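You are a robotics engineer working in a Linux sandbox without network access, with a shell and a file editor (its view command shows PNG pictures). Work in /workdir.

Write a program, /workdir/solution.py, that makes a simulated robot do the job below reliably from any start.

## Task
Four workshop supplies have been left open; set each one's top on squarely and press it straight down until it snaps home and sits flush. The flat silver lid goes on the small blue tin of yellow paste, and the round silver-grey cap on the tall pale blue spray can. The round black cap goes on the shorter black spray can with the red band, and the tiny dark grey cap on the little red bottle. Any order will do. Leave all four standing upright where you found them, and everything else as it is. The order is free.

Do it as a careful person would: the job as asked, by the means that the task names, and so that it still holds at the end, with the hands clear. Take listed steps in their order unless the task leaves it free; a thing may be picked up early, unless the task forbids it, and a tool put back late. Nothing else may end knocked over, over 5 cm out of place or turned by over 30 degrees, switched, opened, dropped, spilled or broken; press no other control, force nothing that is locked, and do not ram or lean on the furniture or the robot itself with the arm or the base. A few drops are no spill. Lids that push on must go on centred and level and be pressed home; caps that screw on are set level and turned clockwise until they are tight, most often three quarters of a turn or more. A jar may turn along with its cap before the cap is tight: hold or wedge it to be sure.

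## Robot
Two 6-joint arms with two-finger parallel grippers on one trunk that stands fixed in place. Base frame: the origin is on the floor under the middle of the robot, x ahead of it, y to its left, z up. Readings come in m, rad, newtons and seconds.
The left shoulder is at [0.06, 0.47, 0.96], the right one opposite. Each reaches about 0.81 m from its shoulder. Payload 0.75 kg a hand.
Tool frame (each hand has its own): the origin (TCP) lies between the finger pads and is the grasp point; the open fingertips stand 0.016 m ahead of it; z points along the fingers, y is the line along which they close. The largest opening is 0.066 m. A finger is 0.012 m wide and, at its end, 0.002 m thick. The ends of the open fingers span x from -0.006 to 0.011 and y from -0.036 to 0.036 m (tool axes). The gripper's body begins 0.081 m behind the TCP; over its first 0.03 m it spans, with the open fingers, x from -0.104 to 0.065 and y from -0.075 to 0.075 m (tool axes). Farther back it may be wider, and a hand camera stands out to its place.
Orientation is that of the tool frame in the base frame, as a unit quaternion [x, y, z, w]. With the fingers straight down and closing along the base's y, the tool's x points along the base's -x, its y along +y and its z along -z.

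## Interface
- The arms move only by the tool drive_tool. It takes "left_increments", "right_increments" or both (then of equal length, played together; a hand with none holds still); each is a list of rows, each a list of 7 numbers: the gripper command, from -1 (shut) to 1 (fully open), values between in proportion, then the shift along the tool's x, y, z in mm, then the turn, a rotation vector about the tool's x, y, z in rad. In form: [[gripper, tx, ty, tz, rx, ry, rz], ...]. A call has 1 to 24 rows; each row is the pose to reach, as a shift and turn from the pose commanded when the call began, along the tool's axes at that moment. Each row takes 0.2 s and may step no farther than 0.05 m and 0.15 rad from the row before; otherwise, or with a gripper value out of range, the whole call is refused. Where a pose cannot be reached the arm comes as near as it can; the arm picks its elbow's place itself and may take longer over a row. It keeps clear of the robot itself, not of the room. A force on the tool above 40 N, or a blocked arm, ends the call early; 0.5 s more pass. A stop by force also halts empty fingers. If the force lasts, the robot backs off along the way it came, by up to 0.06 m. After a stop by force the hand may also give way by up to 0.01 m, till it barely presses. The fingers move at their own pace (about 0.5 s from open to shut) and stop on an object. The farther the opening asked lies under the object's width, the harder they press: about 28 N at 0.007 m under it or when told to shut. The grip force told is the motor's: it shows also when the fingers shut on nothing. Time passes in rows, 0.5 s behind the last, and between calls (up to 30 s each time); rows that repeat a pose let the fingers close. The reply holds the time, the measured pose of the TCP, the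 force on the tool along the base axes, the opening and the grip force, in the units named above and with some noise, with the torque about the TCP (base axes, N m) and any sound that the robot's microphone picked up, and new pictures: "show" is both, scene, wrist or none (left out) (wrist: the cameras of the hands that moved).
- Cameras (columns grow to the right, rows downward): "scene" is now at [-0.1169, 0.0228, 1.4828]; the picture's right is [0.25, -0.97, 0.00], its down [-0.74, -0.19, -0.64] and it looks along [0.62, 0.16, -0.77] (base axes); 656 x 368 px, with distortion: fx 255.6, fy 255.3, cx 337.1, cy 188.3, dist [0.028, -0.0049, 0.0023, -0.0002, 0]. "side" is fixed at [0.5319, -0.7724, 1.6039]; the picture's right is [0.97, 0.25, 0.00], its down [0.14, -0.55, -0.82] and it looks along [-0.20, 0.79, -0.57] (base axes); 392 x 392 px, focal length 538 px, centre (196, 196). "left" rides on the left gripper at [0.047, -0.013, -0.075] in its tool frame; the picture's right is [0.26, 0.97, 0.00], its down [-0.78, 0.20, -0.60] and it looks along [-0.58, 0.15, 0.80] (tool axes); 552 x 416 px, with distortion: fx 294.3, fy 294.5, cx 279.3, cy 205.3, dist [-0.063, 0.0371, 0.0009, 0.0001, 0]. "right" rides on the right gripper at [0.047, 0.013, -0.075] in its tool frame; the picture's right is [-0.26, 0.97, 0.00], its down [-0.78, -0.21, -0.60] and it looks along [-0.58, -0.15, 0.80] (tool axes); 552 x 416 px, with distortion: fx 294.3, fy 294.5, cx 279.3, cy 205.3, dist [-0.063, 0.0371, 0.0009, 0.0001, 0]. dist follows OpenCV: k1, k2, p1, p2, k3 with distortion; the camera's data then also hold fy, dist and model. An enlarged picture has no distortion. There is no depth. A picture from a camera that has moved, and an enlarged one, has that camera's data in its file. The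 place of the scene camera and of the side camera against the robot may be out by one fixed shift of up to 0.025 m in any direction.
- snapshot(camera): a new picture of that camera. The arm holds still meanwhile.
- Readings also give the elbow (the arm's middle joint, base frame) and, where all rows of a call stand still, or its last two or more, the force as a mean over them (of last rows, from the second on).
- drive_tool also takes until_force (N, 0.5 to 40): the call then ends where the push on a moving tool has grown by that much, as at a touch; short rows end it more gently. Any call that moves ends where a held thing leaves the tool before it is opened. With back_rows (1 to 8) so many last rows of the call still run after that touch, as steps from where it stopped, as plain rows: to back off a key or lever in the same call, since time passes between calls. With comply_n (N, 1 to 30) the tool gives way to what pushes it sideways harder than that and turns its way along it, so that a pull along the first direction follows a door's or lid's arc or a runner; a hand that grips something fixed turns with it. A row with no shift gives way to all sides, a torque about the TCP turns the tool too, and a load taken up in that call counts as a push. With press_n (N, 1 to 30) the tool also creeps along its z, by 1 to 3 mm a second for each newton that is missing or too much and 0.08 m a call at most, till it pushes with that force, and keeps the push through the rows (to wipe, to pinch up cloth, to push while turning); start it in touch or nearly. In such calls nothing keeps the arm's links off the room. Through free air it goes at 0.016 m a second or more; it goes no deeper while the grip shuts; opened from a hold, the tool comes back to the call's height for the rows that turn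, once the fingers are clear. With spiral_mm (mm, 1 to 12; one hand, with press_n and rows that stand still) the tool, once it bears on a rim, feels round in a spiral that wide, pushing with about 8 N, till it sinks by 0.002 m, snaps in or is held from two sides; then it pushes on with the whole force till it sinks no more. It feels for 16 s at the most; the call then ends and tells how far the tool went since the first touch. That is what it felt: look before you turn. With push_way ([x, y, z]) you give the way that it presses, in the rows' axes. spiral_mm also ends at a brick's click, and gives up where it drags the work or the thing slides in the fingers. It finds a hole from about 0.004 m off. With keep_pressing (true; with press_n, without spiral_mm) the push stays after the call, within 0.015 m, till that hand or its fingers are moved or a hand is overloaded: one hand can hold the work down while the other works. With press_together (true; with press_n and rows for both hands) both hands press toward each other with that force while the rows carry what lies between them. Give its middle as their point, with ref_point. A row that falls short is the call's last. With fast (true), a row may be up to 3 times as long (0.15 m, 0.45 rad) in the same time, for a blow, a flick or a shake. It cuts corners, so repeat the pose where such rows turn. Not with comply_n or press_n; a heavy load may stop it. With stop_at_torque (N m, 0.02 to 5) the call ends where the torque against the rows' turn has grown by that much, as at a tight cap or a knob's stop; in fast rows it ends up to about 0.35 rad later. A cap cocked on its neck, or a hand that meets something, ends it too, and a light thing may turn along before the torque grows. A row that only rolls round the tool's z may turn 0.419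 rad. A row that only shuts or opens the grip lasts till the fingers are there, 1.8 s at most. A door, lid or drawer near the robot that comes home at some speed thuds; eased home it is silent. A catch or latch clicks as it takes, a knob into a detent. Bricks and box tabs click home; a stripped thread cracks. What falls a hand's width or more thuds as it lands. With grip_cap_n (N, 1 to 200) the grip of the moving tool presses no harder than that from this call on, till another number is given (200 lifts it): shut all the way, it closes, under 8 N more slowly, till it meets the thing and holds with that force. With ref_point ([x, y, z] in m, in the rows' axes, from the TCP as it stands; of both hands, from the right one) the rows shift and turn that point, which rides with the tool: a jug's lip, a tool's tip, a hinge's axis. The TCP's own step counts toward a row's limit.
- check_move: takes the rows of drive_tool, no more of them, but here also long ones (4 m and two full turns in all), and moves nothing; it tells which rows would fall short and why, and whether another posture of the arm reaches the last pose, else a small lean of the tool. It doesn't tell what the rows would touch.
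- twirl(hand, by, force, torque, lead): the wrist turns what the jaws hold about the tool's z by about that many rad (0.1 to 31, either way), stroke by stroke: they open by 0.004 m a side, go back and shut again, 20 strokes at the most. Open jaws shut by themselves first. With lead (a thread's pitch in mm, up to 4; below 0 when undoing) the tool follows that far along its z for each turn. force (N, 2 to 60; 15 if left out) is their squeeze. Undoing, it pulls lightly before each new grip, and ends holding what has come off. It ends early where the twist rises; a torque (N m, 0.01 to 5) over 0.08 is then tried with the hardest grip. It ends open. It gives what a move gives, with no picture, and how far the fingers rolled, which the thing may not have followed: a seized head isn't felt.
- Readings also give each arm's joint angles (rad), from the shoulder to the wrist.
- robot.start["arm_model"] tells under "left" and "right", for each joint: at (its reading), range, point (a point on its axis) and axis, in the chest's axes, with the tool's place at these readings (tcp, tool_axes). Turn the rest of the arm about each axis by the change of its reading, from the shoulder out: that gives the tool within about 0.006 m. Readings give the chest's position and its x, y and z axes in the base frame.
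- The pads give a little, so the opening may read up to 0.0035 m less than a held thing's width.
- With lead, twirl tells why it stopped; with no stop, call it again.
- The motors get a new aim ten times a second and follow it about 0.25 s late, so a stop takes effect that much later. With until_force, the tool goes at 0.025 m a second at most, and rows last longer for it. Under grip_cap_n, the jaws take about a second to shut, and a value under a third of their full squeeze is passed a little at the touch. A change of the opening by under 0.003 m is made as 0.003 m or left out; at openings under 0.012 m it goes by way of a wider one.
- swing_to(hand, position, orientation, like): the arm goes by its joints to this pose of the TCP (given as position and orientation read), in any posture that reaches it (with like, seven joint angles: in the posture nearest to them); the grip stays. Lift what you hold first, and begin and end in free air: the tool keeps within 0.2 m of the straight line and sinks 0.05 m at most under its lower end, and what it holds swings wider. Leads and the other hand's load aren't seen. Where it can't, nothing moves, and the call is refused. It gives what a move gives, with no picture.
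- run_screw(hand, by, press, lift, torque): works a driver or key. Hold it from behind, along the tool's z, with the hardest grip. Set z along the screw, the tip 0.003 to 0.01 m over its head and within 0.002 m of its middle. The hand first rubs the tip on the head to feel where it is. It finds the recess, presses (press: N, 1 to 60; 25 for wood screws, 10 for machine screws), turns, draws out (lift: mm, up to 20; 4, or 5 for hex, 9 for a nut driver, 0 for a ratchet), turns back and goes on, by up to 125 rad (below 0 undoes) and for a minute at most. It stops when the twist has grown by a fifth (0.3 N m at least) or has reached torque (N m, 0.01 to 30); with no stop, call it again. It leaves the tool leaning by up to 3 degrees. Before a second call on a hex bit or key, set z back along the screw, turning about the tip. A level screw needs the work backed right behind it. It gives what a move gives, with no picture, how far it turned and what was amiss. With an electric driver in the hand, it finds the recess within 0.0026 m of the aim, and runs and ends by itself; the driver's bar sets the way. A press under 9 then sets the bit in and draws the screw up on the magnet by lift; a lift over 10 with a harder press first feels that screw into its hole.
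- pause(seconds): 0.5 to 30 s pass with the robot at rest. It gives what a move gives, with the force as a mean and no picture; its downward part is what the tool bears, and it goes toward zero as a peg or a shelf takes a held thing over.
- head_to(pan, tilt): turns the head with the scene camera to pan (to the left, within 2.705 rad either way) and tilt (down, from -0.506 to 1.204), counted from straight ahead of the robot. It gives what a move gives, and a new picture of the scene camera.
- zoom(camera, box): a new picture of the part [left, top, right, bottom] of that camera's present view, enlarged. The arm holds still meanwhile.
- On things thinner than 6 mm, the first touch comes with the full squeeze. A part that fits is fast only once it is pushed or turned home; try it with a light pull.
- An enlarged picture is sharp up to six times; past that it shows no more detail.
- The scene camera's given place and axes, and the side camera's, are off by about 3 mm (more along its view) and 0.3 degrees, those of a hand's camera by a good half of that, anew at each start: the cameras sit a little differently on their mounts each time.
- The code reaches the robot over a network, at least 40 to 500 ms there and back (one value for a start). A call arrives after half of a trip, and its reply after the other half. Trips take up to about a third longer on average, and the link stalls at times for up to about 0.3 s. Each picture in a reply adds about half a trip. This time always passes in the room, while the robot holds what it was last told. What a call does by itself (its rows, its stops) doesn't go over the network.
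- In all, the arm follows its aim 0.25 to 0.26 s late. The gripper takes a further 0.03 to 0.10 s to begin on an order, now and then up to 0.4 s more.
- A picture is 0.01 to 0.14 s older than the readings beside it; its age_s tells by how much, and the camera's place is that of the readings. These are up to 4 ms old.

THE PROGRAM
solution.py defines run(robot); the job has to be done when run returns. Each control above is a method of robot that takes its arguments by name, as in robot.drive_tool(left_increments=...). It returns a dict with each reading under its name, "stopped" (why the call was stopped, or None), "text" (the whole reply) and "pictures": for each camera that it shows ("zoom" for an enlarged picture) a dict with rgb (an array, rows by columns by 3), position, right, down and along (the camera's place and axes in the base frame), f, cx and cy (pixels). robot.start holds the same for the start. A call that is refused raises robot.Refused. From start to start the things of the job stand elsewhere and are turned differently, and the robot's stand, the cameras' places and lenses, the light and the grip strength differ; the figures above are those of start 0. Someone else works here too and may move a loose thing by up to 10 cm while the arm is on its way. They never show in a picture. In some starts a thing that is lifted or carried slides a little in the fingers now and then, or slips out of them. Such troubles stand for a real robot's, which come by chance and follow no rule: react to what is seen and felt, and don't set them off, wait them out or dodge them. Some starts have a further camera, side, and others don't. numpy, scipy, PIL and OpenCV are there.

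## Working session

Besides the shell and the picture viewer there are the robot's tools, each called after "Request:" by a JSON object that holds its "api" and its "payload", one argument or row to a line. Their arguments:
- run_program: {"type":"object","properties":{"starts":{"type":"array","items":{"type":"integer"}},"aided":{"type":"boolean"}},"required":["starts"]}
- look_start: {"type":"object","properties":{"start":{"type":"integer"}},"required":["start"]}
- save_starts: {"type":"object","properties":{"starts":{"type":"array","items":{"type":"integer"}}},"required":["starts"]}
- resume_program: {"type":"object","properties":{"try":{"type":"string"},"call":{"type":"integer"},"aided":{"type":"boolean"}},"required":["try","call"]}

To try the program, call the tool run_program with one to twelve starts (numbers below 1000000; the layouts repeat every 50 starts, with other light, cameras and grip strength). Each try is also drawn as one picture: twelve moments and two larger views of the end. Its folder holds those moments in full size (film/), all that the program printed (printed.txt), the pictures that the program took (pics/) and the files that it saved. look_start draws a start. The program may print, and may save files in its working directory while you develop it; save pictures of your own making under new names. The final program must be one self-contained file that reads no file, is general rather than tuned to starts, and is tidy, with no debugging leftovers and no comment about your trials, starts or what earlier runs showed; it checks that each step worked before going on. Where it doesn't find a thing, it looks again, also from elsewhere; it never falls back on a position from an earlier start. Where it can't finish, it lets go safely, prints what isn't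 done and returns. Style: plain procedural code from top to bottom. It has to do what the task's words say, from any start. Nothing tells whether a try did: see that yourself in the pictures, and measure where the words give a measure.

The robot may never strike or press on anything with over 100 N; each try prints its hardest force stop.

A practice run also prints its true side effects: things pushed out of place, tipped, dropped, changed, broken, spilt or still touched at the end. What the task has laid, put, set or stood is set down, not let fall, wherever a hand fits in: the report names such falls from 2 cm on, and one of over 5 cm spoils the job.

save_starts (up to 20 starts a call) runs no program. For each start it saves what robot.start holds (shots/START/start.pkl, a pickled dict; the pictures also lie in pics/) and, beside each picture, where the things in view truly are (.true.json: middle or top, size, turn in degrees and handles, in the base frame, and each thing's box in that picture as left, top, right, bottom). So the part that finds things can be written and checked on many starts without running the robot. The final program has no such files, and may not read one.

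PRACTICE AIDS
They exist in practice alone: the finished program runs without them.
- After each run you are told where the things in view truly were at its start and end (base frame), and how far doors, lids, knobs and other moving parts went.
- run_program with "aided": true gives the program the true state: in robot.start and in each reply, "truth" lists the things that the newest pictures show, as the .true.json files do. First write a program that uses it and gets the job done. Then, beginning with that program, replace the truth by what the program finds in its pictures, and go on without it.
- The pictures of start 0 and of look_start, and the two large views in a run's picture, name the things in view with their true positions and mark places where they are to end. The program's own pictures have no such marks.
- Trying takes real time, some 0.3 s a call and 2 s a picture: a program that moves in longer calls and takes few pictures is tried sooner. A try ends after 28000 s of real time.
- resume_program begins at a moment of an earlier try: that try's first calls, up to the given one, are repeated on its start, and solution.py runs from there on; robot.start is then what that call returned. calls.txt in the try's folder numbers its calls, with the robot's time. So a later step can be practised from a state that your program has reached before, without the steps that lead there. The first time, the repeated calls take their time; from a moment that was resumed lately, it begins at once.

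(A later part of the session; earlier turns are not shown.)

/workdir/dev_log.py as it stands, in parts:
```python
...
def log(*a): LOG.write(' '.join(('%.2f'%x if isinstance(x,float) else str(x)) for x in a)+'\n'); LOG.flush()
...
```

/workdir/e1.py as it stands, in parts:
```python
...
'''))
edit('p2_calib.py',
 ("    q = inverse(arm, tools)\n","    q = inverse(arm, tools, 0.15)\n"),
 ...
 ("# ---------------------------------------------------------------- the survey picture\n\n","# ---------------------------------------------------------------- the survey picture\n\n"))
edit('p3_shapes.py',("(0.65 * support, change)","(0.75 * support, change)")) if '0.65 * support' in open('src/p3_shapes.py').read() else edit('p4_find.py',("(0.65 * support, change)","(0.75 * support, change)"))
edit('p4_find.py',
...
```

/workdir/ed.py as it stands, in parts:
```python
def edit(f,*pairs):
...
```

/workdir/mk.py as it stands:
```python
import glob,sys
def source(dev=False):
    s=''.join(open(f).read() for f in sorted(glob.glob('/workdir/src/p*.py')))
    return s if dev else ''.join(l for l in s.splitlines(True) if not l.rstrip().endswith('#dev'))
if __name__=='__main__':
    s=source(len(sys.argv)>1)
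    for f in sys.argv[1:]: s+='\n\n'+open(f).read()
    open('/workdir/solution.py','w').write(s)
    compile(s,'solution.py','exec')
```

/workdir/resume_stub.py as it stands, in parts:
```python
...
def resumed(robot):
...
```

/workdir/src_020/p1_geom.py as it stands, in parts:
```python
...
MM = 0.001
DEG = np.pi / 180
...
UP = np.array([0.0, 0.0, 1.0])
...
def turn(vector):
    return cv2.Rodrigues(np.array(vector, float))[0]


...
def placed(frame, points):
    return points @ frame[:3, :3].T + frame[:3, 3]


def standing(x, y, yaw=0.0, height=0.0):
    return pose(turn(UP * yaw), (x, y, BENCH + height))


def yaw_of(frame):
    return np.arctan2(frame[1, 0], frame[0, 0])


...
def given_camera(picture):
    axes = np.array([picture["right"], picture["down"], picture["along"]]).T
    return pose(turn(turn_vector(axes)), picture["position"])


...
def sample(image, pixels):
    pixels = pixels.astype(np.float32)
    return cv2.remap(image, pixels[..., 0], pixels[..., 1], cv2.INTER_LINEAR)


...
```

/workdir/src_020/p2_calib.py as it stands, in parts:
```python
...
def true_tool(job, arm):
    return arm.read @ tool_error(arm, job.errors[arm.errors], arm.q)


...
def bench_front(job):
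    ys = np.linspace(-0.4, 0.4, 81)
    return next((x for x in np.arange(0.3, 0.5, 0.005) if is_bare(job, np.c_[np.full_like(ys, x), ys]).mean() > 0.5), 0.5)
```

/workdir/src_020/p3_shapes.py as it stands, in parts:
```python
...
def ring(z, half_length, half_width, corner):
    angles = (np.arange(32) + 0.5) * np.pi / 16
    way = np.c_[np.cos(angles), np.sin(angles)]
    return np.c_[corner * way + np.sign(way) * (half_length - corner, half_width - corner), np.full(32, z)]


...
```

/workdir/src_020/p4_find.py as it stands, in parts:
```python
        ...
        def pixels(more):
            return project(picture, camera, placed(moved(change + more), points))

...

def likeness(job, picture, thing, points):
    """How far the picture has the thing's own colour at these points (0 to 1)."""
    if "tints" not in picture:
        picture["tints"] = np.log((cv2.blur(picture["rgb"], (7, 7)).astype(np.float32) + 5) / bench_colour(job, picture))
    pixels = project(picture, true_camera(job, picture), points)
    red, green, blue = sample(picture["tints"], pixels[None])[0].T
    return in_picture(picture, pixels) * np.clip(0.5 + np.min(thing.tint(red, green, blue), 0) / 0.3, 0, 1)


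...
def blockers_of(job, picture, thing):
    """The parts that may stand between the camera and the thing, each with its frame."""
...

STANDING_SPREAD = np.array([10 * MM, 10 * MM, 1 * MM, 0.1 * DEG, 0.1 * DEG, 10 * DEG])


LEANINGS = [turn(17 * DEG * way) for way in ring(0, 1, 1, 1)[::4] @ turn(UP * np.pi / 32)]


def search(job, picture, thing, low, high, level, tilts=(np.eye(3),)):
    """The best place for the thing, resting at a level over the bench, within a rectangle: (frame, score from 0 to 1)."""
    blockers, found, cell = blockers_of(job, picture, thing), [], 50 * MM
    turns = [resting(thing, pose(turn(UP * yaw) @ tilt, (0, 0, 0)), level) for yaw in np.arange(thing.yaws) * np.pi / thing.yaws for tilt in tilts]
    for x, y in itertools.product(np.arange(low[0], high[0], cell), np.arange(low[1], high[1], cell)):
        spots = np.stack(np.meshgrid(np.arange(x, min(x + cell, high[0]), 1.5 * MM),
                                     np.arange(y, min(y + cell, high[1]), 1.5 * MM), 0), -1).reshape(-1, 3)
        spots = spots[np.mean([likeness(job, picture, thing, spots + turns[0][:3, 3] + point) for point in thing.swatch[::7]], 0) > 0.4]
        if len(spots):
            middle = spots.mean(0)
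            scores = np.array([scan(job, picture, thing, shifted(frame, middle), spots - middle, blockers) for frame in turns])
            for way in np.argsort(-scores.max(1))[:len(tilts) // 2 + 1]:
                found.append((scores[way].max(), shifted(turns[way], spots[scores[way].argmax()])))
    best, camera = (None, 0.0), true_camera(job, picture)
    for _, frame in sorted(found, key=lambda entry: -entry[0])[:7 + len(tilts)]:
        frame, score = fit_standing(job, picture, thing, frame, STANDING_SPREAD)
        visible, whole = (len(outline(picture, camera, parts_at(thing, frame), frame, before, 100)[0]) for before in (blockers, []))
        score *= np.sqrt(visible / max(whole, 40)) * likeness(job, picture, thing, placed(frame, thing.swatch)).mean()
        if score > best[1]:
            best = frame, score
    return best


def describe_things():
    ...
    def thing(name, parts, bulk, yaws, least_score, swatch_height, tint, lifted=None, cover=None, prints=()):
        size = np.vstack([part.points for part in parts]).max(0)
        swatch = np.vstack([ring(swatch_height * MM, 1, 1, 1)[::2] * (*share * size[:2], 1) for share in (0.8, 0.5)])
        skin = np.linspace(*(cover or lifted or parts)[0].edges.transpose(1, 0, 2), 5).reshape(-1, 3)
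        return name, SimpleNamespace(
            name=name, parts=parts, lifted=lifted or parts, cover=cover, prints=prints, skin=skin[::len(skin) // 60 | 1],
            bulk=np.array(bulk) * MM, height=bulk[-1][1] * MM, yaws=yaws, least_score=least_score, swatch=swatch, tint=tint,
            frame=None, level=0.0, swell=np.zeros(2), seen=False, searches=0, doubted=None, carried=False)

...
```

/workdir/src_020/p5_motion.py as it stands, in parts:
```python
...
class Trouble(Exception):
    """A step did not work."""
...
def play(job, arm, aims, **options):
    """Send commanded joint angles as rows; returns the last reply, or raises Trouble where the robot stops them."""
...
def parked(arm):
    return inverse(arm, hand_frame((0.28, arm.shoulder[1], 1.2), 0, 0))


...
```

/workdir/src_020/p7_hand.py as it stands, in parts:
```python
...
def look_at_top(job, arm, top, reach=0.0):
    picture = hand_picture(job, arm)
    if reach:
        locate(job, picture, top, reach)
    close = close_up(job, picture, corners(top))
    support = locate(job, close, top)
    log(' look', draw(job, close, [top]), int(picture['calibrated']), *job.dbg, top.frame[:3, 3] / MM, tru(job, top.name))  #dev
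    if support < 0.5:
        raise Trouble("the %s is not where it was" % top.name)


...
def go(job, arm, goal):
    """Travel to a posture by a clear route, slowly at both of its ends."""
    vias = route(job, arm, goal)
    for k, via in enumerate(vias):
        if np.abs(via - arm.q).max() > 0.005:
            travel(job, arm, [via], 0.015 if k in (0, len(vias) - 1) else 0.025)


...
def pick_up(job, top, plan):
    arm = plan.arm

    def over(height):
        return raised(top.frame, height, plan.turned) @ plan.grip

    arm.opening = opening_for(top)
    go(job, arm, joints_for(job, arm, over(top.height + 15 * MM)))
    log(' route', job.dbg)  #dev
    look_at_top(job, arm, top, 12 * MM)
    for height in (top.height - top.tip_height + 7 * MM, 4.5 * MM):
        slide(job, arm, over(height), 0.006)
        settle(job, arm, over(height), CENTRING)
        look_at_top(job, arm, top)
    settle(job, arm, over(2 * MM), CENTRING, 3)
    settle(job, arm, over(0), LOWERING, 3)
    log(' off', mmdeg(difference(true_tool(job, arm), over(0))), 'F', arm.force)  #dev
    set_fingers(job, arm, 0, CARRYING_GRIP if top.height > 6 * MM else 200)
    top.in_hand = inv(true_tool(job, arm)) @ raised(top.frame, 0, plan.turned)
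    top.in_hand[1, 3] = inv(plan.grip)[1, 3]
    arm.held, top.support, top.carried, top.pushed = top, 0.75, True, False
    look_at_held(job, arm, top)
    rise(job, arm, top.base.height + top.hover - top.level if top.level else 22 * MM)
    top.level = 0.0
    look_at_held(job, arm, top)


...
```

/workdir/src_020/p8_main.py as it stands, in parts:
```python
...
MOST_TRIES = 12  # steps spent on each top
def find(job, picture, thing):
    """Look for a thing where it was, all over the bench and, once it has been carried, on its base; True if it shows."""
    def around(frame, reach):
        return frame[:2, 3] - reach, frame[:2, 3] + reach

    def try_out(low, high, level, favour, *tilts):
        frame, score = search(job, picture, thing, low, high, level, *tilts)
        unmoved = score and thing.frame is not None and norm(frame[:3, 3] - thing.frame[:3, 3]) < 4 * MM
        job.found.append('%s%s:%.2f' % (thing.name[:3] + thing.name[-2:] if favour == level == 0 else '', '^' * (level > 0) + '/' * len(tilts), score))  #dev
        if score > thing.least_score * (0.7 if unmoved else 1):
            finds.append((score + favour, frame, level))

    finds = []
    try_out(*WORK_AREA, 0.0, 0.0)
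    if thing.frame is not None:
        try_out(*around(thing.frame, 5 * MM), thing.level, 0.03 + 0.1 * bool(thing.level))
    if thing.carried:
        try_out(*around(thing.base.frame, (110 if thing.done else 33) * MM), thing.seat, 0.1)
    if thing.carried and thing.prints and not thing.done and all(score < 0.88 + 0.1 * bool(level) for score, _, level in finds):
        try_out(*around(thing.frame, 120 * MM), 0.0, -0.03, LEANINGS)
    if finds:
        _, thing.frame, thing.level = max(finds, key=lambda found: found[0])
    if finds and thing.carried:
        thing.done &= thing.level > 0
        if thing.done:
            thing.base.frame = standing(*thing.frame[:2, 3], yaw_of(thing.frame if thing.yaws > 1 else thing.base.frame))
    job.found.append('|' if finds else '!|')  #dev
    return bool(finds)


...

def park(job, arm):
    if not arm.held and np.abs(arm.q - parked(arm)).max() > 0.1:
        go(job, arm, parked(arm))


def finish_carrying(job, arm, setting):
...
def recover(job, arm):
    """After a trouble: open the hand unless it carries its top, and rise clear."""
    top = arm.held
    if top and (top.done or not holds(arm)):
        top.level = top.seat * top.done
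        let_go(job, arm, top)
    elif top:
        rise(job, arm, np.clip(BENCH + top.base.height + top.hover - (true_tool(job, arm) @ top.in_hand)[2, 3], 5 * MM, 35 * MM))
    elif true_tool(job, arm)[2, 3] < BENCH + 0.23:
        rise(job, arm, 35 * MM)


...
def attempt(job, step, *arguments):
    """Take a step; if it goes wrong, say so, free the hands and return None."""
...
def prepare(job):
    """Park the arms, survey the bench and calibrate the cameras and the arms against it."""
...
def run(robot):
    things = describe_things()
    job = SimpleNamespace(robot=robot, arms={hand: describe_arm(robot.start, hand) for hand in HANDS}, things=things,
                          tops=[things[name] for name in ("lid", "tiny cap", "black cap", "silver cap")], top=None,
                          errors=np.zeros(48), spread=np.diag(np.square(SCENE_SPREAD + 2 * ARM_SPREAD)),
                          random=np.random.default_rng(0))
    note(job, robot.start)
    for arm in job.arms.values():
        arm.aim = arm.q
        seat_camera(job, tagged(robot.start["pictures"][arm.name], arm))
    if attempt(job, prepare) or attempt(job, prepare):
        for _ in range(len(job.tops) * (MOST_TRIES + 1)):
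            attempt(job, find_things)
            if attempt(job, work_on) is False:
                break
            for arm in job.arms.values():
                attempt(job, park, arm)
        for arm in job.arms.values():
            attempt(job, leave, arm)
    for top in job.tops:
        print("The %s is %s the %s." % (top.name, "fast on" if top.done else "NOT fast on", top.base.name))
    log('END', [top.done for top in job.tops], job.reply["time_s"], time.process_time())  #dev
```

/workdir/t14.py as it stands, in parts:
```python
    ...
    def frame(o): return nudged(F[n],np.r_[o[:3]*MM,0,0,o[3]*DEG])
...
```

View /workdir/v/a.png

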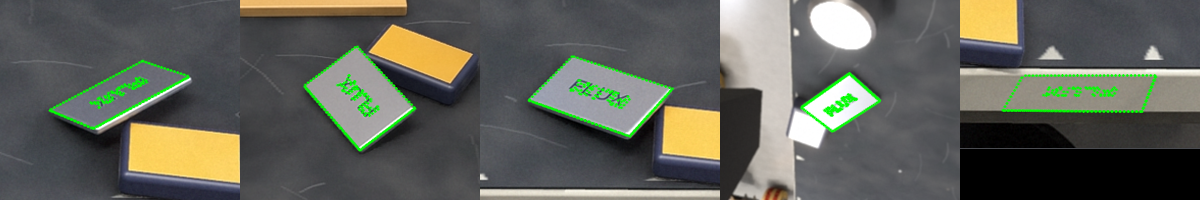

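```bash
cd /workdir && cat > e2.py <<'E'
from ed import edit
edit('p2_calib.py',
 ("np.c_[np.full_like(ys, x), ys]).mean() > 0.5), 0.5)","np.c_[np.full_like(ys, x), ys]).mean() > 0.5), 0.3)"))
edit('p4_find.py',
 ('''def likeness(job, picture, thing, points):
    """How far the picture has the thing's own colour at these points (0 to 1)."""''',
  '''def likeness(job, picture, thing, points, shade):
    """How far the picture has the thing's own colour, darkened by shade, at these points (0 to 1)."""'''),
 ('sample(picture["tints"], pixels[None])[0].T','sample(picture["tints"], pixels[None])[0].T + shade'),
 ('''10 * DEG])


LEANINGS = [turn(17 * DEG * way) for way in ring(0, 1, 1, 1)[::4] @ turn(UP * np.pi / 32)]
''','''10 * DEG])
LEANINGS = [turn(angle * DEG * way) for angle in (17, 33) for way in ring(0, 1, 1, 1)[::4] @ turn(UP * np.pi / 32)]
'''),
 ('''    blockers, found, cell = blockers_of(job, picture, thing), [], 50 * MM
''','''    blockers, found, cell, shade = blockers_of(job, picture, thing), [], 50 * MM, 0.45 * (len(tilts) > 1)
'''),
 ("spots + turns[0][:3, 3] + point) for","spots + turns[0][:3, 3] + point, shade) for"),
 ('''placed(frame, thing.swatch)).mean()
''','''placed(frame, thing.swatch), shade).mean()
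        score -= 0.15 * sum(norm(frame[:3, 3] - place) < 10 * MM for place in thing.disproved)
'''),
 ("doubted=None, carried=False)","doubted=None, disproved=[], carried=False)"))
edit('p7_hand.py',
 ('''    if support < 0.5:
        raise Trouble("the %s is not where it was" % top.name)''','''    if support < 0.5:
        top.disproved.append(top.frame[:3, 3])
        raise Trouble("the %s is not where it was" % top.name)'''),
 ("arm.held, top.support, top.carried, top.pushed = top, 0.75, True, False","arm.held, top.support, top.carried, top.pushed, top.disproved = top, 0.75, True, False, []"))
edit('p8_main.py',
 ('''    """Look for a thing where it was, all over the bench and, once it has been carried, on its base; True if it shows."""''',
  '''    """Look for a thing where it was and all over the bench; True if it shows.

    A top that has been carried may also lie on its base, and the lid may lean on whatever it fell beside."""'''),
 ("search(job, picture, thing, low, high, level, *tilts)","search(job, picture, thing, np.maximum(low, (bench_front(job) - 5 * MM, -1)), high, level, *tilts)"),
 (('''    if thing.carried and thing.prints''','''    if finds:
'''),'''    for prop in job.things.values() if thing.carried and thing.prints and not thing.done else ():
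        if (prop is not thing and prop.frame is not None and not prop.level and norm(prop.frame[:2, 3] - thing.frame[:2, 3]) < 0.15
                and all(score < 0.88 + 0.1 * bool(level) for score, _, level in finds)):
            try_out(*around(prop.frame, prop.bulk[0, 0] + 30 * MM), 0.0, -0.03, LEANINGS)
'''),
 ('''        top.level = top.seat * top.done
''','''        top.level = top.seat * top.done
        top.frame = standing(*(true_tool(job, arm) @ top.in_hand)[:2, 3], yaw_of(top.frame), top.level)
'''),
 ('''def park(job, arm):
    if not arm.held and np.abs(arm.q - parked(arm)).max() > 0.1:
        go(job, arm, parked(arm))
''','''def park(job, arm):
    if not arm.held and np.abs(arm.q - parked(arm)).max() > 0.1:
        go(job, arm, parked(arm))
    return True
'''),
 ('''                attempt(job, park, arm)
        for arm''','''                any(attempt(job, park, arm) for _ in range(4))
        for arm'''))
E
python e2.py && python mk.py dev_log.py && cat resume_stub.py && grep -n "181\.\|18[0-9]\.[0-9] s" runs/021_start65/calls.txt
```

```text
import base64
START0=pickle.loads(base64.b64decode('gASVuwoAAAAAAAB9lCiMCWFybV9tb2RlbJR9lCiMBGxlZnSUfZQojAJhdJRdlChHvyZIQOFxn4BHv9V4A0bcXWRHAAAAAAAAAABHP/leC04R28tHP0yCFsYVIqdHP/5nq3VkMCtHAAAAAAAAAABljAVyYW5nZZRdlChdlChHwAhvRJEpiJBHQAhvRJEpiJBlXZQoR7/9CtA9mpVCRz/zjDTBqKxcZV2UKEcAAAAAAAAAAEcAAAAAAAAAAGVdlChHP6HfuTibUgBHQAjagElme19lXZQoR8AIb0SRKYiQR0AIb0SRKYiQZV2UKEe//VJUYKpkw0dAAZfG+9Jz1mVdlChHwAhvRJEpiJBHQAhvRJEpiJBlZYwFcG9pbnSUXZQoXZQoRz+uuFHrhR64Rz/eFHrhR64UR7+ooJAt4A0bZV2UKEc/rrhR64UeuEc/3hR64UeuFEcAAAAAAAAAAGVdlChHP664UeuFHrhHP94UeuFHrhRHAAAAAAAAAABlXZQoRz+R64UeuFHsRz/eFHrhR64URz/TYraufVZtZV2UKEc/yojOcDr7f0c/3hR64UeuFEc/12yLQ5WBBmVdlChHP9NVmz0HyEtHP94UeuFHrhRHP9lwo9cKPXFlXZQoRz/TRtxdY4hmRz/eFHrhR64URz/SvTw2ETQFZWWMBGF4aXOUXZQoXZQoRwAAAAAAAAAARwAAAAAAAAAAR7/wAAAAAAAAZV2UKEe/Gjbi6xxDLUc/8AAAAAAAAEcAAAAAAAAAAGVdlChHAAAAAAAAAABHAAAAAAAAAABHAAAAAAAAAABlXZQoR78aNuLrHEMtRz/wAAAAAAAARwAAAAAAAAAAZV2UKEe/7l41P3ztkUe/Gjbi6xxDLUe/1C+De0ojOmVdlChHPxo24uscQy1HP/AAAAAAAABHv0o24uscQy1lXZQoRz+BnOB19v0iRz9KNuLrHEMtRz/wAAAAAAAAZWWMBnNsaWRlc5RdlCiJiYmJiYmJZYwDdGNwlF2UKEc/0ztkWhysCEc/3hLXcxj8UEc/yVGCqZML4WWMCXRvb2xfYXhlc5RdlChdlChHv/AAAAAAAABHv0OpKjBVMmFHP3/y5I6Kcd5lXZQoR79DqSowVTJhRz/wAAAAAAAAR79KNuLrHEMtZV2UKEe/f/Lkjopx3ke/Sjbi6xxDLUe/8AAAAAAAAGVldYwFcmlnaHSUfZQoaAVdlChHP+tqveP7vXtHP5r7fpD/lyRHAAAAAAAAAABHP/HIa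tLcsUZHvyZIQOFxn4BHQAAZUDMeOn5HP+tSflIVdoplaAddlChdlChHwAhvRJEpiJBHQAhvRJEpiJBlXZQoR7/9CtA9mpVCRz/zjDTBqKxcZV2UKEcAAAAAAAAAAEcAAAAAAAAAAGVdlChHP6HfuTibUgBHQAjagElme19lXZQoR8AIb0SRKYiQR0AIb0SRKYiQZV2UKEe//VJUYKpkw0dAAZfG+9Jz1mVdlChHwAhvRJEpiJBHQAhvRJEpiJBlZWgQXZQoXZQoRz+uuFHrhR64R7/eFHrhR64UR7+ok3S8an76ZV2UKEc/rrhR64UeuEe/3hR64UeuFEcAAAAAAAAAAGVdlChHP664UeuFHrhHv94UeuFHrhRHAAAAAAAAAABlXZQoRz+6rNnoPkJbR7/a0OVgQYk3Rz/TF1jiGWUsZV2UKEc/zItDlYEGJUe/0gkC3gDRt0c/2HX2/SH/LmVdlChHP9IUeuFHrhRHv8tKIznA6+5HP9smF8G9pRJlXZQoRz/SCqZML4N7R7/LYRNATqSpRz/UcrAgxJumZWVoGV2UKF2UKEcAAAAAAAAAAEcAAAAAAAAAAEc/8AAAAAAAAGVdlChHv+gvg3tKIzpHP+T0HyEtdzJHAAAAAAAAAABlXZQoRwAAAAAAAAAARwAAAAAAAAAARwAAAAAAAAAAZV2UKEe/6C+De0ojOkc/5PQfIS13MkcAAAAAAAAAAGVdlChHP+MFUyYXwb5HP+XztkWhysFHP9raufVZs9BlXZQoR7/oLrHEMspYRz/k9PDYRNAUR78qNuLrHEMtZV2UKEe/docrAgxJuke/e3F1jiGWU0e/8AAAAAAAAGVlaCJdlCiJiYmJiYmJZWgkXZQoRz/SBBiTdLxqR7/LdLxqfvnbRz/MvGp++dsjZWgmXZQoXZQoR7/wAAAAAAAAR79hNATqSowVRz9zQE6kqMFVZV2UKEe/YgW8AaNuL0c/8AAAAAAAAEe/e3F1jiGWU2VdlChHv3NATqSowVVHv3txdY4hllNHv/AAAAAAAABlZXV1jA5jaGVzdCBwb3NpdGlvbpRdlChHgAAAAAAAAABHvxo24uscQy1HP+65I6Kcd5pljAhwaWN0dXJlc5R9lCiMBGxlZnSUfZQojAhwb3NpdGlvbpSMFm51bXB5Ll9jb3JlLm11bHRpYXJyYXmUjAxfcmVjb25zdHJ1Y3SUk5SMBW51bXB5lIwHbmRhcnJheZSTlEsAhZRDAWKUh5RSlChLAUsDhZRoVowFZHR5cGWUk5SMAmY4lImIh5RSlChLA4wBPJROTk5K/////0r/////SwB0lGKJQxhB8WPMXUvQP3Noke18P90/qz5XW7G/8z+UdJRijAVyaWdodJRoVWhYSwCFlGhah5RSlChLAUsDhZRoYolDGJXUCWgibNC/IbByaJHt7j9hMlUwKqlDP5R0lGKMBGRvd26UaFVoWEsAhZRoWoeUUpQoSwFLA4WUaGKJQxi62or9ZffoP9UJaCJseMo/at5xio7k4j+UdJRijAVhbG9uZ5RoVWhYSwCFlGhah5RSlChLAUsDhZRoYolDGKjGSzeJQeI/2/l+arx0wz9PQBNhw9Ppv5R0lGKMAWaUR0ByZMzMzMzNjAJjeJRHQHF0zMzMzM2MAmN5lEdAaamZmZmZmowCZnmUR0ByaAAAAAAAjARkaXN0lGhVaFhLAIWUaFqHlFKUKEsBSwWFlGhiiUMoVOOlm8QgsL+t+lxtxf6iP5LLf0i/fU0/LUMc6+I2Gj8AAAAAAAAAAJR0lGKMBW1vZGVslIwGcmFkaWFslIwFYWdlX3OURz+fvnbItDlYdYwFcmlnaHSUfZQojAhwb3NpdGlvbpRoVWhYSwCFlGhah5RSlChLAUsDhZRoYolDGHuDL0ymCs4/ZRniWBe3yb9HA3gLJCj0P5R0lGKMBXJpZ2h0lGhVaFhLAIWUaFqHlFKUKEsBSwOFlGhiiUMYl/+Qfvs60D9PHhZqTfPuP/yp8dJNYoC/lHSUYowEZG93bpRoVWhYSwCFlGhah5RSlChLAUsDhZRoYolDGF3+Q/rt6+g/3+ALk6mCyb9kzF1LyAfjP5R0lGKMBWFsb25nlGhVaFhLAIWUaFqHlFKUKEsBSwOFlGhiiUMYCYofY+5a4j9/arx0kxjEvwskKH6Muem/lHSUYmh8R0ByZMzMzMzNjAJjeJRHQHF0zMzMzM2MAmN5lEdAaamZmZmZmowCZnmUR0ByaAAAAAAAjARkaXN0lGhVaFhLAIWUaFqHlFKUKEsBSwWFlGhiiUMoVOOlm8QgsL+t+lxtxf6iP5LLf0i/fU0/LUMc6+I2Gj8AAAAAAAAAAJR0lGKMBW1vZGVslIwGcmFkaWFslIwFYWdlX3OURz+eu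FHrhR64dXV1Lg=='))

def resumed(robot):
    things = describe_things()
    job = SimpleNamespace(robot=robot, arms={hand: describe_arm(START0, hand) for hand in HANDS}, things=things,
                          tops=[things[name] for name in ("lid", "tiny cap", "black cap", "silver cap")], top=None,
                          errors=np.zeros(48), spread=np.diag(np.square(SCENE_SPREAD + 2 * ARM_SPREAD)), random=np.random.default_rng(0))
    note(job, robot.start); job.found=[]
    for arm in job.arms.values(): arm.aim=arm.q; arm.ready=True
    return job
90:90 181.3 s drive_tool
91:91 184.3 s drive_tool
92:92 186.0 s drive_tool
511:511 1181.6 s drive_tool
512:512 1183.0 s drive_tool
513:513 1184.3 s drive_tool
514:514 1185.6 s drive_tool
515:515 1186.9 s drive_tool
516:516 1188.2 s drive_tool
517:517 1189.5 s drive_tool
```

```bash
cd /workdir && cat > probe4.py <<'E'
def run(robot):
    job = resumed(robot)
    for arm in job.arms.values():
        arm.opening = max(arm.gap, .056)
        p = play(job, arm, [arm.aim], show="wrist")["pictures"][arm.name]
        arm.mount = inv(arm.read) @ given_camera(p)
        arm.opening = .066
    prepare(job)
    lid = job.things['lid']; lid.carried = True; lid.frame = standing(*LID_AT)
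    for t in job.tops[1:]: t.tries = MOST_TRIES
    for _ in range(5):
        attempt(job, find_things)
        if attempt(job, work_on) is False:
            break
        for arm in job.arms.values():
            any(attempt(job, park, arm) for _ in range(4))
    log('END', [top.done for top in job.tops], job.reply["time_s"], time.process_time())
LID_AT=(.40,-.10)
E
python mk.py dev_log.py resume_stub.py probe4.py
```

```text
(no output)
```

Request:
{"api": "resume_program", "payload": {
  "try": "021_start65",
  "call": 92,
  "aided": true
}}

```text
start 65: the program crashed; ended at 275 s after 44 calls; force stops 0; side effects: none; picture: runs/022_start65/film.png
truly, at the start (base frame, m): flux tin middle [0.372, -0.147, 0.908], turned 82.0 degrees; zinc spray can middle [0.561, 0.005, 0.988], turned -104.0 degrees; glue activator can middle [0.472, 0.263, 0.972], turned -99.0 degrees; threadlock bottle middle [0.615, 0.319, 0.925], turned 135.0 degrees; glue activator can button middle [0.472, 0.263, 1.053], slid to -0.0 (shut 0.0, open 0.003); glue activator can cap middle [0.4, 0.164, 0.919], turned -90.0 degrees; threadlock cap middle [0.4, 0.274, 0.907], turned -90.0 degrees; zinc spray can cap middle [0.4, 0.044, 0.919], turned -90.0 degrees; zinc spray can button middle [0.561, 0.005, 1.086], slid to -0.0 (shut 0.0, open 0.003); flux tin lid middle [0.4, -0.076, 0.902], turned -90.0 degrees; aluminium block middle [0.66, -0.39, 0.915], turned -90.0 degrees
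truly, at the end (base frame, m): flux tin middle [0.372, -0.147, 0.908], turned 82.0 degrees; zinc spray can middle [0.561, 0.005, 0.988], turned -104.0 degrees; glue activator can middle [0.472, 0.263, 0.972], turned -99.0 degrees; threadlock bottle middle [0.615, 0.319, 0.925], turned 135.0 degrees; glue activator can button middle [0.472, 0.263, 1.053], slid to -0.0 (shut 0.0, open 0.003); threadlock cap middle [0.4, 0.274, 0.907], turned -90.0 degrees; glue activator can cap middle [0.4, 0.164, 0.919], turned -90.0 degrees
truly, parts that move: glue activator can button slides from 0 (shut) to 3 (open) mm: -0 at the start, -0 to -0 on the way, -0 at the end; zinc spray can button slides from 0 (shut) to 3 (open) mm: -0 at the start, -0 to -0 on the way, -0 at the end; desk fan vanes turns from 0 (shut) to 180 (open) degrees: 0 at the start, 0 to 0 on the way, 0 at the end; desk fan speed dial turns from 0 (shut) to 120 (open) degrees: 0 at the start, 0 to 0 on the way, 0 at the end; kitchen scale tare button slides from 0 (shut) to 2 (open) mm: -0 at the start, -0 to -0 on the way, -0 at the end
Traceback (most recent call last):
  File "solution.py", line 1635, in run
    attempt(job, find_things)
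    ~~~~~~~^^^^^^^^^^^^^^^^^^
  File "solution.py", line 1527, in attempt
    return step(job, *arguments)
  File "solution.py", line 1441, in find_things
    thing.seen = covered or any(thing is top for top in held) or find(job, picture, thing) or leant_on
                                                                 ~~~~^^^^^^^^^^^^^^^^^^^^^
  File "solution.py", line 1419, in find
    try_out(*around(thing.base.frame, (110 if thing.done else 33) * MM), thing.seat, 0.1)
             ~~~~~~^^^^^^^^^^^^^^^^^^^^^^^^^^^^^^^^^^^^^^^^^^^^^^^^^^^^
  File "solution.py", line 1405, in around
    return frame[:2, 3] - reach, frame[:2, 3] + reach
           ~~~~~^^^^^^^
TypeError: 'NoneType' object is not subscriptable
```

```bash
cd /workdir && sed -i "s/lid.frame = standing(\*LID_AT)/lid.frame = standing(*LID_AT); find(job, take_survey(job), lid.base)/" probe4.py && python mk.py dev_log.py resume_stub.py probe4.py
```

```text
(no output)
```

Request:
{"api": "resume_program", "payload": {
  "try": "021_start65",
  "call": 92,
  "aided": true
}}

```text
start 65: the program ran to its end; ended at 488 s after 167 calls; force stops 0; side effects: none; picture: runs/023_start65/film.png
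truly, at the start (base frame, m): flux tin middle [0.372, -0.147, 0.908], turned 82.0 degrees; zinc spray can middle [0.561, 0.005, 0.988], turned -104.0 degrees; glue activator can middle [0.472, 0.263, 0.972], turned -99.0 degrees; threadlock bottle middle [0.615, 0.319, 0.925], turned 135.0 degrees; glue activator can button middle [0.472, 0.263, 1.053], slid to -0.0 (shut 0.0, open 0.003); glue activator can cap middle [0.4, 0.164, 0.919], turned -90.0 degrees; threadlock cap middle [0.4, 0.274, 0.907], turned -90.0 degrees; zinc spray can cap middle [0.4, 0.044, 0.919], turned -90.0 degrees; zinc spray can button middle [0.561, 0.005, 1.086], slid to -0.0 (shut 0.0, open 0.003); flux tin lid middle [0.4, -0.076, 0.902], turned -90.0 degrees; aluminium block middle [0.66, -0.39, 0.915], turned -90.0 degrees
truly, at the end (base frame, m): flux tin middle [0.37, -0.147, 0.908], turned 83.0 degrees; zinc spray can middle [0.561, 0.005, 0.988], turned -104.0 degrees; glue activator can middle [0.472, 0.263, 0.972], turned -99.0 degrees; threadlock bottle middle [0.615, 0.319, 0.925], turned 135.0 degrees; glue activator can button middle [0.472, 0.263, 1.053], slid to -0.0 (shut 0.0, open 0.003); threadlock cap middle [0.4, 0.274, 0.907], turned -90.0 degrees; glue activator can cap middle [0.4, 0.164, 0.919], turned -90.0 degrees; flux tin lid middle [0.37, -0.147, 0.92], turned 83.0 degrees
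truly, parts that move: glue activator can button slides from 0 (shut) to 3 (open) mm: -0 at the start, -0 to -0 on the way, -0 at the end; zinc spray can button slides from 0 (shut) to 3 (open) mm: -0 at the start, -0 to -0 on the way, -0 at the end; desk fan vanes turns from 0 (shut) to 180 (open) degrees: 0 at the start, 0 to 0 on the way, 0 at the end; desk fan speed dial turns from 0 (shut) to 120 (open) degrees: 0 at the start, 0 to 0 on the way, 0 at the end; kitchen scale tare button slides from 0 (shut) to 2 (open) mm: -0 at the start, -0 to -0 on the way, -0 at the end
```

```bash
cd /workdir && cut -c1-240 runs/023_start65/log.txt | head -60
```

```text
  calibrated 5
  calibrated 5
FOUND 1 lidid:0.68 :0.00 ^:0.14 /:0.95 | bluan:0.61 | blaan:0.55 | tinin:0.98 :0.98 | botle:0.37 !| silap:0.78 | blaap:0.81 | tinap:0.89 |
SOUGHT 2 botle:0.86 |
== lid set r  0 p 45 r  0 h 123 c 1.2 t 316
 route 1.23 n12 legs2
 look 3 1 0.95 [-0.5  1.  -0.1 -0.7 -0.1  0.5] [ 413.6 -124.   910.3] lid:[ 415 -119  912] t28 y124.0
 look 4 0 0.95 [ 0.1 -0.3 -0.  -0.1  0.1  0.1] [ 413.7 -124.3  910.3] lid:[ 415 -119  912] t28 y124.0
 look 5 0 0.94 [ 0.   0.3  0.   0.1 -0.1 -0.1] [ 413.7 -124.1  910.3] lid:[ 415 -119  912] t28 y124.0
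 off [ 0.7  0.4  2.9 -0.2 -0.5 -0.6] F [24.7 10.7  5.5]
 held 6 0 0.94 0.94 slip [ 0.2  0.2  0.1 -0.1 -0.1  0.4] base REL [41.7 26.2 10.2 22.7 15.2 42.2] sw [ 0. -0.] gap 40.9 lid:[ 414 -119  912] t28 y124.0 tin:[ 372 -147  908] t0 y82.0
 held 7 0 0.95 0.95 slip [ 0.  -0.  -0.  -0.  -0.1  0.1] base REL [40.4 25.4 24.9 23.5 16.  42.2] sw [0. 0.] gap 40.9 lid:[ 413 -120  926] t30 y124.0 tin:[ 372 -147  908] t0 y82.0
 setting c0.2 h82 r0
 route 0.81 n4 legs2
 held 8 1 0.92 0.92 slip [-0.1  0.   0.1 -0.   0.   0. ] base 0.98 [ 0.1 -0.1 -0.1  0.  -0.   0.2] REL [-2.3 -1.  36.9  0.5 -0.1  0.3] sw [-0. -0.] gap 40.9 lid:[ 370 -148  939] t0 y82.0 tin:[ 372 -147  908] t0 y82.0
 held 9 1 0.92 0.92 slip [-0.  -0.   0.1  0.  -0.   0. ] base 0.98 [-0.1 -0.1 -0.1  0.   0.   0.1] REL [-0.1 -0.2 32.7  0.6 -0.1  0.5] sw [-0. -0.] gap 40.9 lid:[ 372 -147  935] t1 y83.0 tin:[ 372 -147  908] t0 y82.0
 held 10 1 0.93 0.93 slip [-0.  -0.   0.1 -0.  -0.   0. ] base 0.96 [-0.  -0.3  0.  -0.   0.  -0. ] REL [ 0.7 -0.8 24.6  0.2 -0.1  0.4] sw [-0. -0.] gap 40.9 lid:[ 373 -148  927] t0 y82.0 tin:[ 372 -147  908] t0 y82.0
   step [ 0.2  0.2 21.9  0.4 -0.  -0.1] F [-5.2 -4.7  0.5] lead [  4.5  35.8   2.    1.1 -16.8  -0.6] gap 40.9
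   step [ 0.5  0.6 22.2  0.4 -0.  -0.1] F [-6.8 -6.1  0.6] lead [  3.9  38.6   4.3   2.6 -17.2 -11.5] gap 40.9
   step [ 0.4  0.5 21.3 -0.   0.   0.4] F [ 0.3 -1.9  4.6] lead [  4.4  37.2  16.3  -2.5 -19.3  -1.8] gap 40.9
   step [-0.9  0.4 18.6  0.4 -0.2 -0.1] F [ 3.2 -0.1  5.5] lead [  3.6  35.2  13.2 -10.8 -18.3   2.7] gap 40.9
   step [-0.7  0.5 18.6  0.1 -0.2  0.2] F [ 2.4 -0.7  7. ] lead [  3.6  38.7  12.2 -14.9 -20.9   5. ] gap 40.9
   step [-0.4  0.6 18.6 -0.  -0.3  0.3] F [-2.1  0.2  8.6] lead [  4.3  41.7  12.  -18.  -24.8  11.3] gap 40.9
   step [ 0.2  0.5 18.8  0.1 -0.3 -0.1] F [-2.8 -3.8  7.7] lead [  4.5  45.3  12.1 -18.5 -25.    5.1] gap 40.9
   step [ 0.3  0.6 18.8  0.1 -0.3 -0.1] F [-2.8 -3.4  8.2] lead [  4.4  48.5  12.6 -18.4 -25.    4.9] gap 40.9
   step [ 0.5  0.7 18.7  0.1 -0.3 -0.3] F [-0.4 -1.6 10.5] lead [  3.   51.2  14.1 -16.4 -21.6   0.3] gap 40.9
   step [ 0.5  0.6 18.6  0.4 -0.1 -0.5] F [-6.7 -4.   8.3] lead [  2.2  52.7  18.  -10.1 -21.6 -12.2] gap 40.9
   step [ 0.6  0.6 18.6 -0.2 -0.  -0. ] F [-5.9 -1.2 11.5] lead [  1.9  54.6  20.   -9.7 -20.8 -13.4] gap 40.9
   step [ 0.6  0.7 18.6 -0.3 -0.   0.3] F [ 1.   2.3 12.8] lead [  2.5  55.2  23.7  -9.5 -23.6  -8.1] gap 40.9
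   step [ 0.6  0.6 18.5 -0.5 -0.2  0.3] F [ 2.2  2.4 16.1] lead [  3.3  56.   24.4 -17.9 -24.2   2.7] gap 40.9
   EVENT 440.90 snap None
   step [-0.1  0.5 17.4 -0.2 -0.1  0.2] F [ 4.7  1.7 15. ] lead [  2.6  56.3  25.5 -16.8 -24.5  -2.6] gap 40.9
 end 11 True lid:[ 370 -147  920] t0 y83.0 tin:[ 370 -147  908] t0 y83.0
FOUND 12 lidid:0.70 ^:0.92 ^:0.92 | bluan:0.62 :0.62 | blaan:0.56 :0.56 | botle:0.37 :0.11 !| silap:0.78 :0.78 | blaap:0.80 :0.80 | tinap:0.88 :0.88 |
SOUGHT 13 botle:0.88 :0.88 |
END [True, False, False, False] 487.90 50.14
```

```bash
cd /workdir && cat > dev_move.py <<'E'
_work_on = work_on
FAKED = set()
def work_on(job):
    rnd = np.random.default_rng(int(abs(job.things['tin'].frame[0, 3]) * 1e3) + len(FAKED) + int(job.reply['time_s']))
    top = next((t for t in job.tops if not t.done), None)
    if top and not any(a.held for a in job.arms.values()) and top.seen and top.base.seen and not top.level:
        th = top if top.name not in FAKED else top.base if top.base.name not in FAKED else None
        if th:
            FAKED.add(th.name)
            for _ in range(500):
                a, r = rnd.uniform(0, 7), rnd.uniform(.008, .1)
                p = th.frame[:2, 3] + r * np.array([np.cos(a), np.sin(a)])
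                if bench_front(job) + .03 < p[0] < .61 and all(norm(o.frame[:2, 3] - p) > o.bulk[0, 0] + th.bulk[0, 0] + .03 for o in job.things.values() if o is not th and o.frame is not None):
                    log('FAKE', th.name, (th.frame[:2, 3] - p) / MM)
                    th.frame = standing(*p, yaw_of(th.frame) + rnd.uniform(-.3, .3))
                    break
    return _work_on(job)
E
python mk.py dev_log.py dev_move.py
```

```text
(no output)
```

Request:
{"api": "run_program", "payload": {
  "starts": [101,102,103,107],
  "aided": true
}}

```text
start 101: the program ran to its end; ended at 880 s after 575 calls; force stops 0; side effects: glue tube tipped; glue tube was pushed out of place; picture: runs/024_start101/film.png
truly, at the start (base frame, m): flux tin middle [0.507, -0.168, 0.908], turned 22.0 degrees; zinc spray can middle [0.537, 0.068, 0.988], turned 180.0 degrees; glue activator can middle [0.626, 0.18, 0.972], turned 107.0 degrees; threadlock bottle middle [0.541, 0.248, 0.925], turned 96.0 degrees; zinc spray can button middle [0.537, 0.068, 1.086], slid to -0.0 (shut 0.0, open 0.003); glue activator can cap middle [0.466, 0.18, 0.919], turned -90.0 degrees; threadlock cap middle [0.466, 0.29, 0.907], turned -90.0 degrees; zinc spray can cap middle [0.466, 0.06, 0.919], turned -90.0 degrees; glue activator can button middle [0.626, 0.18, 1.053], slid to -0.0 (shut 0.0, open 0.003); flux tin lid middle [0.466, -0.06, 0.902], turned -90.0 degrees; cable scrap middle [0.622, -0.629, 0.904], turned -50.0 degrees
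truly, at the end (base frame, m): flux tin middle [0.507, -0.168, 0.908], turned 22.0 degrees; zinc spray can middle [0.537, 0.068, 0.988], turned 180.0 degrees; glue activator can middle [0.627, 0.179, 0.972], turned 106.0 degrees; threadlock bottle middle [0.579, 0.249, 0.908], turned 96.0 degrees; threadlock cap middle [0.574, 0.328, 0.907], turned 126.0 degrees
truly, parts that move: zinc spray can button slides from 0 (shut) to 3 (open) mm: -0 at the start, -0 to -0 on the way, -0 at the end; glue activator can button slides from 0 (shut) to 3 (open) mm: -0 at the start, -0 to -0 on the way, -0 at the end; desk fan vanes turns from 0 (shut) to 180 (open) degrees: 0 at the start, 0 to 0 on the way, 0 at the end; kitchen scale tare button slides from 0 (shut) to 2 (open) mm: -0 at the start, -0 to -0 on the way, -0 at the end; top side bench drawer slides from 0 (shut) to 420 (open) mm: -0 at the start, -0 to -0 on the way, -0 at the end; middle side bench drawer slides from 0 (shut) to 420 (open) mm: 0 at the start, 0 to 0 on the way, 0 at the end; spray bottle trigger turns from 0 (shut) to 20 (open) degrees: -0 at the start, -0 to -0 on the way, -0 at the end
Trouble: the tiny cap is not where it was
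Trouble: the bottle does not show
The lid is fast on the tin.
The tiny cap is NOT fast on the bottle.
The black cap is fast on the black can.
The silver cap is fast on the blue can.

start 102: the program ran to its end; ended at 882 s after 624 calls; force stops 0; side effects: none; picture: runs/024_start102/film.png
truly, at the start (base frame, m): flux tin middle [0.437, -0.04, 0.908], turned 19.0 degrees; zinc spray can middle [0.573, 0.191, 0.988], turned -134.0 degrees; glue activator can middle [0.587, 0.371, 0.972], turned 81.0 degrees; threadlock bottle middle [0.588, 0.303, 0.925], turned 66.0 degrees; zinc spray can button middle [0.573, 0.191, 1.086], slid to -0.0 (shut 0.0, open 0.003); glue activator can cap middle [0.447, 0.28, 0.919], turned -90.0 degrees; zinc spray can cap middle [0.447, 0.16, 0.919], turned -90.0 degrees; glue activator can button middle [0.587, 0.371, 1.053], slid to -0.0 (shut 0.0, open 0.003); threadlock cap middle [0.447, 0.39, 0.907], turned -90.0 degrees; flux tin lid middle [0.447, 0.04, 0.902], turned -90.0 degrees; cable scrap middle [0.622, -0.529, 0.904], turned -50.0 degrees
truly, at the end (base frame, m): flux tin middle [0.435, -0.042, 0.908], turned 19.0 degrees; zinc spray can middle [0.574, 0.191, 0.988], turned -135.0 degrees; glue activator can middle [0.588, 0.371, 0.972], turned 82.0 degrees; threadlock bottle middle [0.588, 0.302, 0.925], turned 65.0 degrees; glue activator can cap middle [0.588, 0.371, 1.058], turned -74.0 degrees; zinc spray can cap middle [0.574, 0.191, 1.091], turned -165.0 degrees; zinc spray can button middle [0.574, 0.191, 1.086], slid to -0.0 (shut 0.0, open 0.003); threadlock cap middle [0.588, 0.302, 0.947], turned 79.0 degrees
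truly, parts that move: zinc spray can button slides from 0 (shut) to 3 (open) mm: -0 at the start, -0 to -0 on the way, -0 at the end; glue activator can button slides from 0 (shut) to 3 (open) mm: -0 at the start, -0 to -0 on the way, -0 at the end; kitchen scale tare button slides from 0 (shut) to 2 (open) mm: -0 at the start, -0 to -0 on the way, -0 at the end; top side bench drawer slides from 0 (shut) to 420 (open) mm: 0 at the start, 0 to 0 on the way, 0 at the end; middle side bench drawer slides from 0 (shut) to 420 (open) mm: 0 at the start, 0 to 0 on the way, 0 at the end; spray bottle trigger turns from 0 (shut) to 20 (open) degrees: -0 at the start, -0 to -0 on the way, -0 at the end
Trouble: the lid is not where it was
Trouble: the tin has been moved
Trouble: the tiny cap is not where it was
Trouble: the bottle has been moved
Trouble: the black cap is not where it was
Trouble: the black can has been moved
Trouble: the silver cap is not where it was
Trouble: the blue can has been moved
The lid is fast on the tin.
The tiny cap is fast on the bottle.
The black cap is fast on the black can.
The silver cap is fast on the blue can.

start 103: the program ran to its end; ended at 928 s after 589 calls; force stops 0; side effects: none; picture: runs/024_start103/film.png
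truly, at the start (base frame, m): flux tin middle [0.633, -0.241, 0.908], turned -175.0 degrees; zinc spray can middle [0.575, -0.102, 0.988], turned 106.0 degrees; glue activator can middle [0.527, 0.053, 0.972], turned 8.0 degrees; threadlock bottle middle [0.421, 0.197, 0.925], turned -121.0 degrees; glue activator can button middle [0.527, 0.053, 1.053], slid to -0.0 (shut 0.0, open 0.003); threadlock cap middle [0.45, 0.091, 0.907], turned -90.0 degrees; glue activator can cap middle [0.45, -0.019, 0.919], turned -90.0 degrees; zinc spray can button middle [0.575, -0.102, 1.086], slid to -0.0 (shut 0.0, open 0.003); zinc spray can cap middle [0.45, -0.139, 0.919], turned -90.0 degrees
truly, at the end (base frame, m): flux tin middle [0.632, -0.241, 0.908], turned -174.0 degrees; zinc spray can middle [0.575, -0.102, 0.988], turned 106.0 degrees; glue activator can middle [0.528, 0.053, 0.972], turned 8.0 degrees; threadlock bottle middle [0.42, 0.197, 0.925], turned -122.0 degrees; threadlock cap middle [0.42, 0.197, 0.947], turned -168.0 degrees
truly, parts that move: glue activator can button slides from 0 (shut) to 3 (open) mm: -0 at the start, -0 to -0 on the way, -0 at the end; zinc spray can button slides from 0 (shut) to 3 (open) mm: -0 at the start, -0 to -0 on the way, -0 at the end; desk fan vanes turns from 0 (shut) to 180 (open) degrees: 0 at the start, 0 to 0 on the way, 0 at the end; desk fan speed dial turns from 0 (shut) to 120 (open) degrees: 0 at the start, 0 to 0 on the way, 0 at the end; kitchen scale tare button slides from 0 (shut) to 2 (open) mm: -0 at the start, -0 to -0 on the way, -0 at the end; top side bench drawer slides from 0 (shut) to 420 (open) mm: -0 at the start, -0 to -0 on the way, -0 at the end; middle side bench drawer slides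 from 0 (shut) to 420 (open) mm: 0 at the start, 0 to 0 on the way, 0 at the end
Trouble: the lid is not where it was
Trouble: the tin does not show
Trouble: the tiny cap is not where it was
Trouble: the bottle has been moved
The lid is fast on the tin.
The tiny cap is fast on the bottle.
The black cap is fast on the black can.
The silver cap is fast on the blue can.

start 107: the program ran to its end; ended at 889 s after 608 calls; force stops 0; side effects: none; picture: runs/024_start107/film.png
truly, at the start (base frame, m): flux tin middle [0.559, -0.26, 0.908], turned 114.0 degrees; zinc spray can middle [0.596, -0.165, 0.988], turned -70.0 degrees; glue activator can middle [0.634, -0.063, 0.972], turned 68.0 degrees; threadlock bottle middle [0.517, 0.027, 0.925], turned 158.0 degrees; zinc spray can cap middle [0.45, -0.147, 0.919], turned -90.0 degrees; glue activator can cap middle [0.45, -0.027, 0.919], turned -90.0 degrees; zinc spray can button middle [0.596, -0.165, 1.086], slid to -0.0 (shut 0.0, open 0.003); flux tin lid middle [0.45, -0.267, 0.902], turned -90.0 degrees; glue activator can button middle [0.634, -0.063, 1.053], slid to -0.0 (shut 0.0, open 0.003); threadlock cap middle [0.45, 0.083, 0.907], turned -90.0 degrees
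truly, at the end (base frame, m): flux tin middle [0.557, -0.258, 0.908], turned 114.0 degrees; zinc spray can middle [0.597, -0.165, 0.988], turned -69.0 degrees; glue activator can middle [0.634, -0.063, 0.972], turned 69.0 degrees; threadlock bottle middle [0.516, 0.025, 0.925], turned 154.0 degrees; flux tin lid middle [0.557, -0.258, 0.92], turned -66.0 degrees
truly, parts that move: zinc spray can button slides from 0 (shut) to 3 (open) mm: -0 at the start, -0 to -0 on the way, -0 at the end; glue activator can button slides from 0 (shut) to 3 (open) mm: -0 at the start, -0 to -0 on the way, -0 at the end; desk fan vanes turns from 0 (shut) to 180 (open) degrees: 0 at the start, 0 to 0 on the way, 0 at the end; desk fan speed dial turns from 0 (shut) to 120 (open) degrees: 0 at the start, 0 to 0 on the way, 0 at the end; kitchen scale tare button slides from 0 (shut) to 2 (open) mm: -0 at the start, -0 to -0 on the way, -0 at the end; top side bench drawer slides from 0 (shut) to 420 (open) mm: -0 at the start, -0 to -0 on the way, -0 at the end; middle side bench drawer slides from 0 (shut) to 420 (open) mm: 0 at the start, 0 to 0 on the way, 0 at the end
Trouble: the lid is not where it was
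Trouble: the tin does not show
Trouble: the tiny cap is not where it was
Trouble: the bottle has been moved
Trouble: the black cap is not where it was
Trouble: the black can has been moved
The lid is fast on the tin.
The tiny cap is fast on the bottle.
The black cap is fast on the black can.
The silver cap is fast on the blue can.
```

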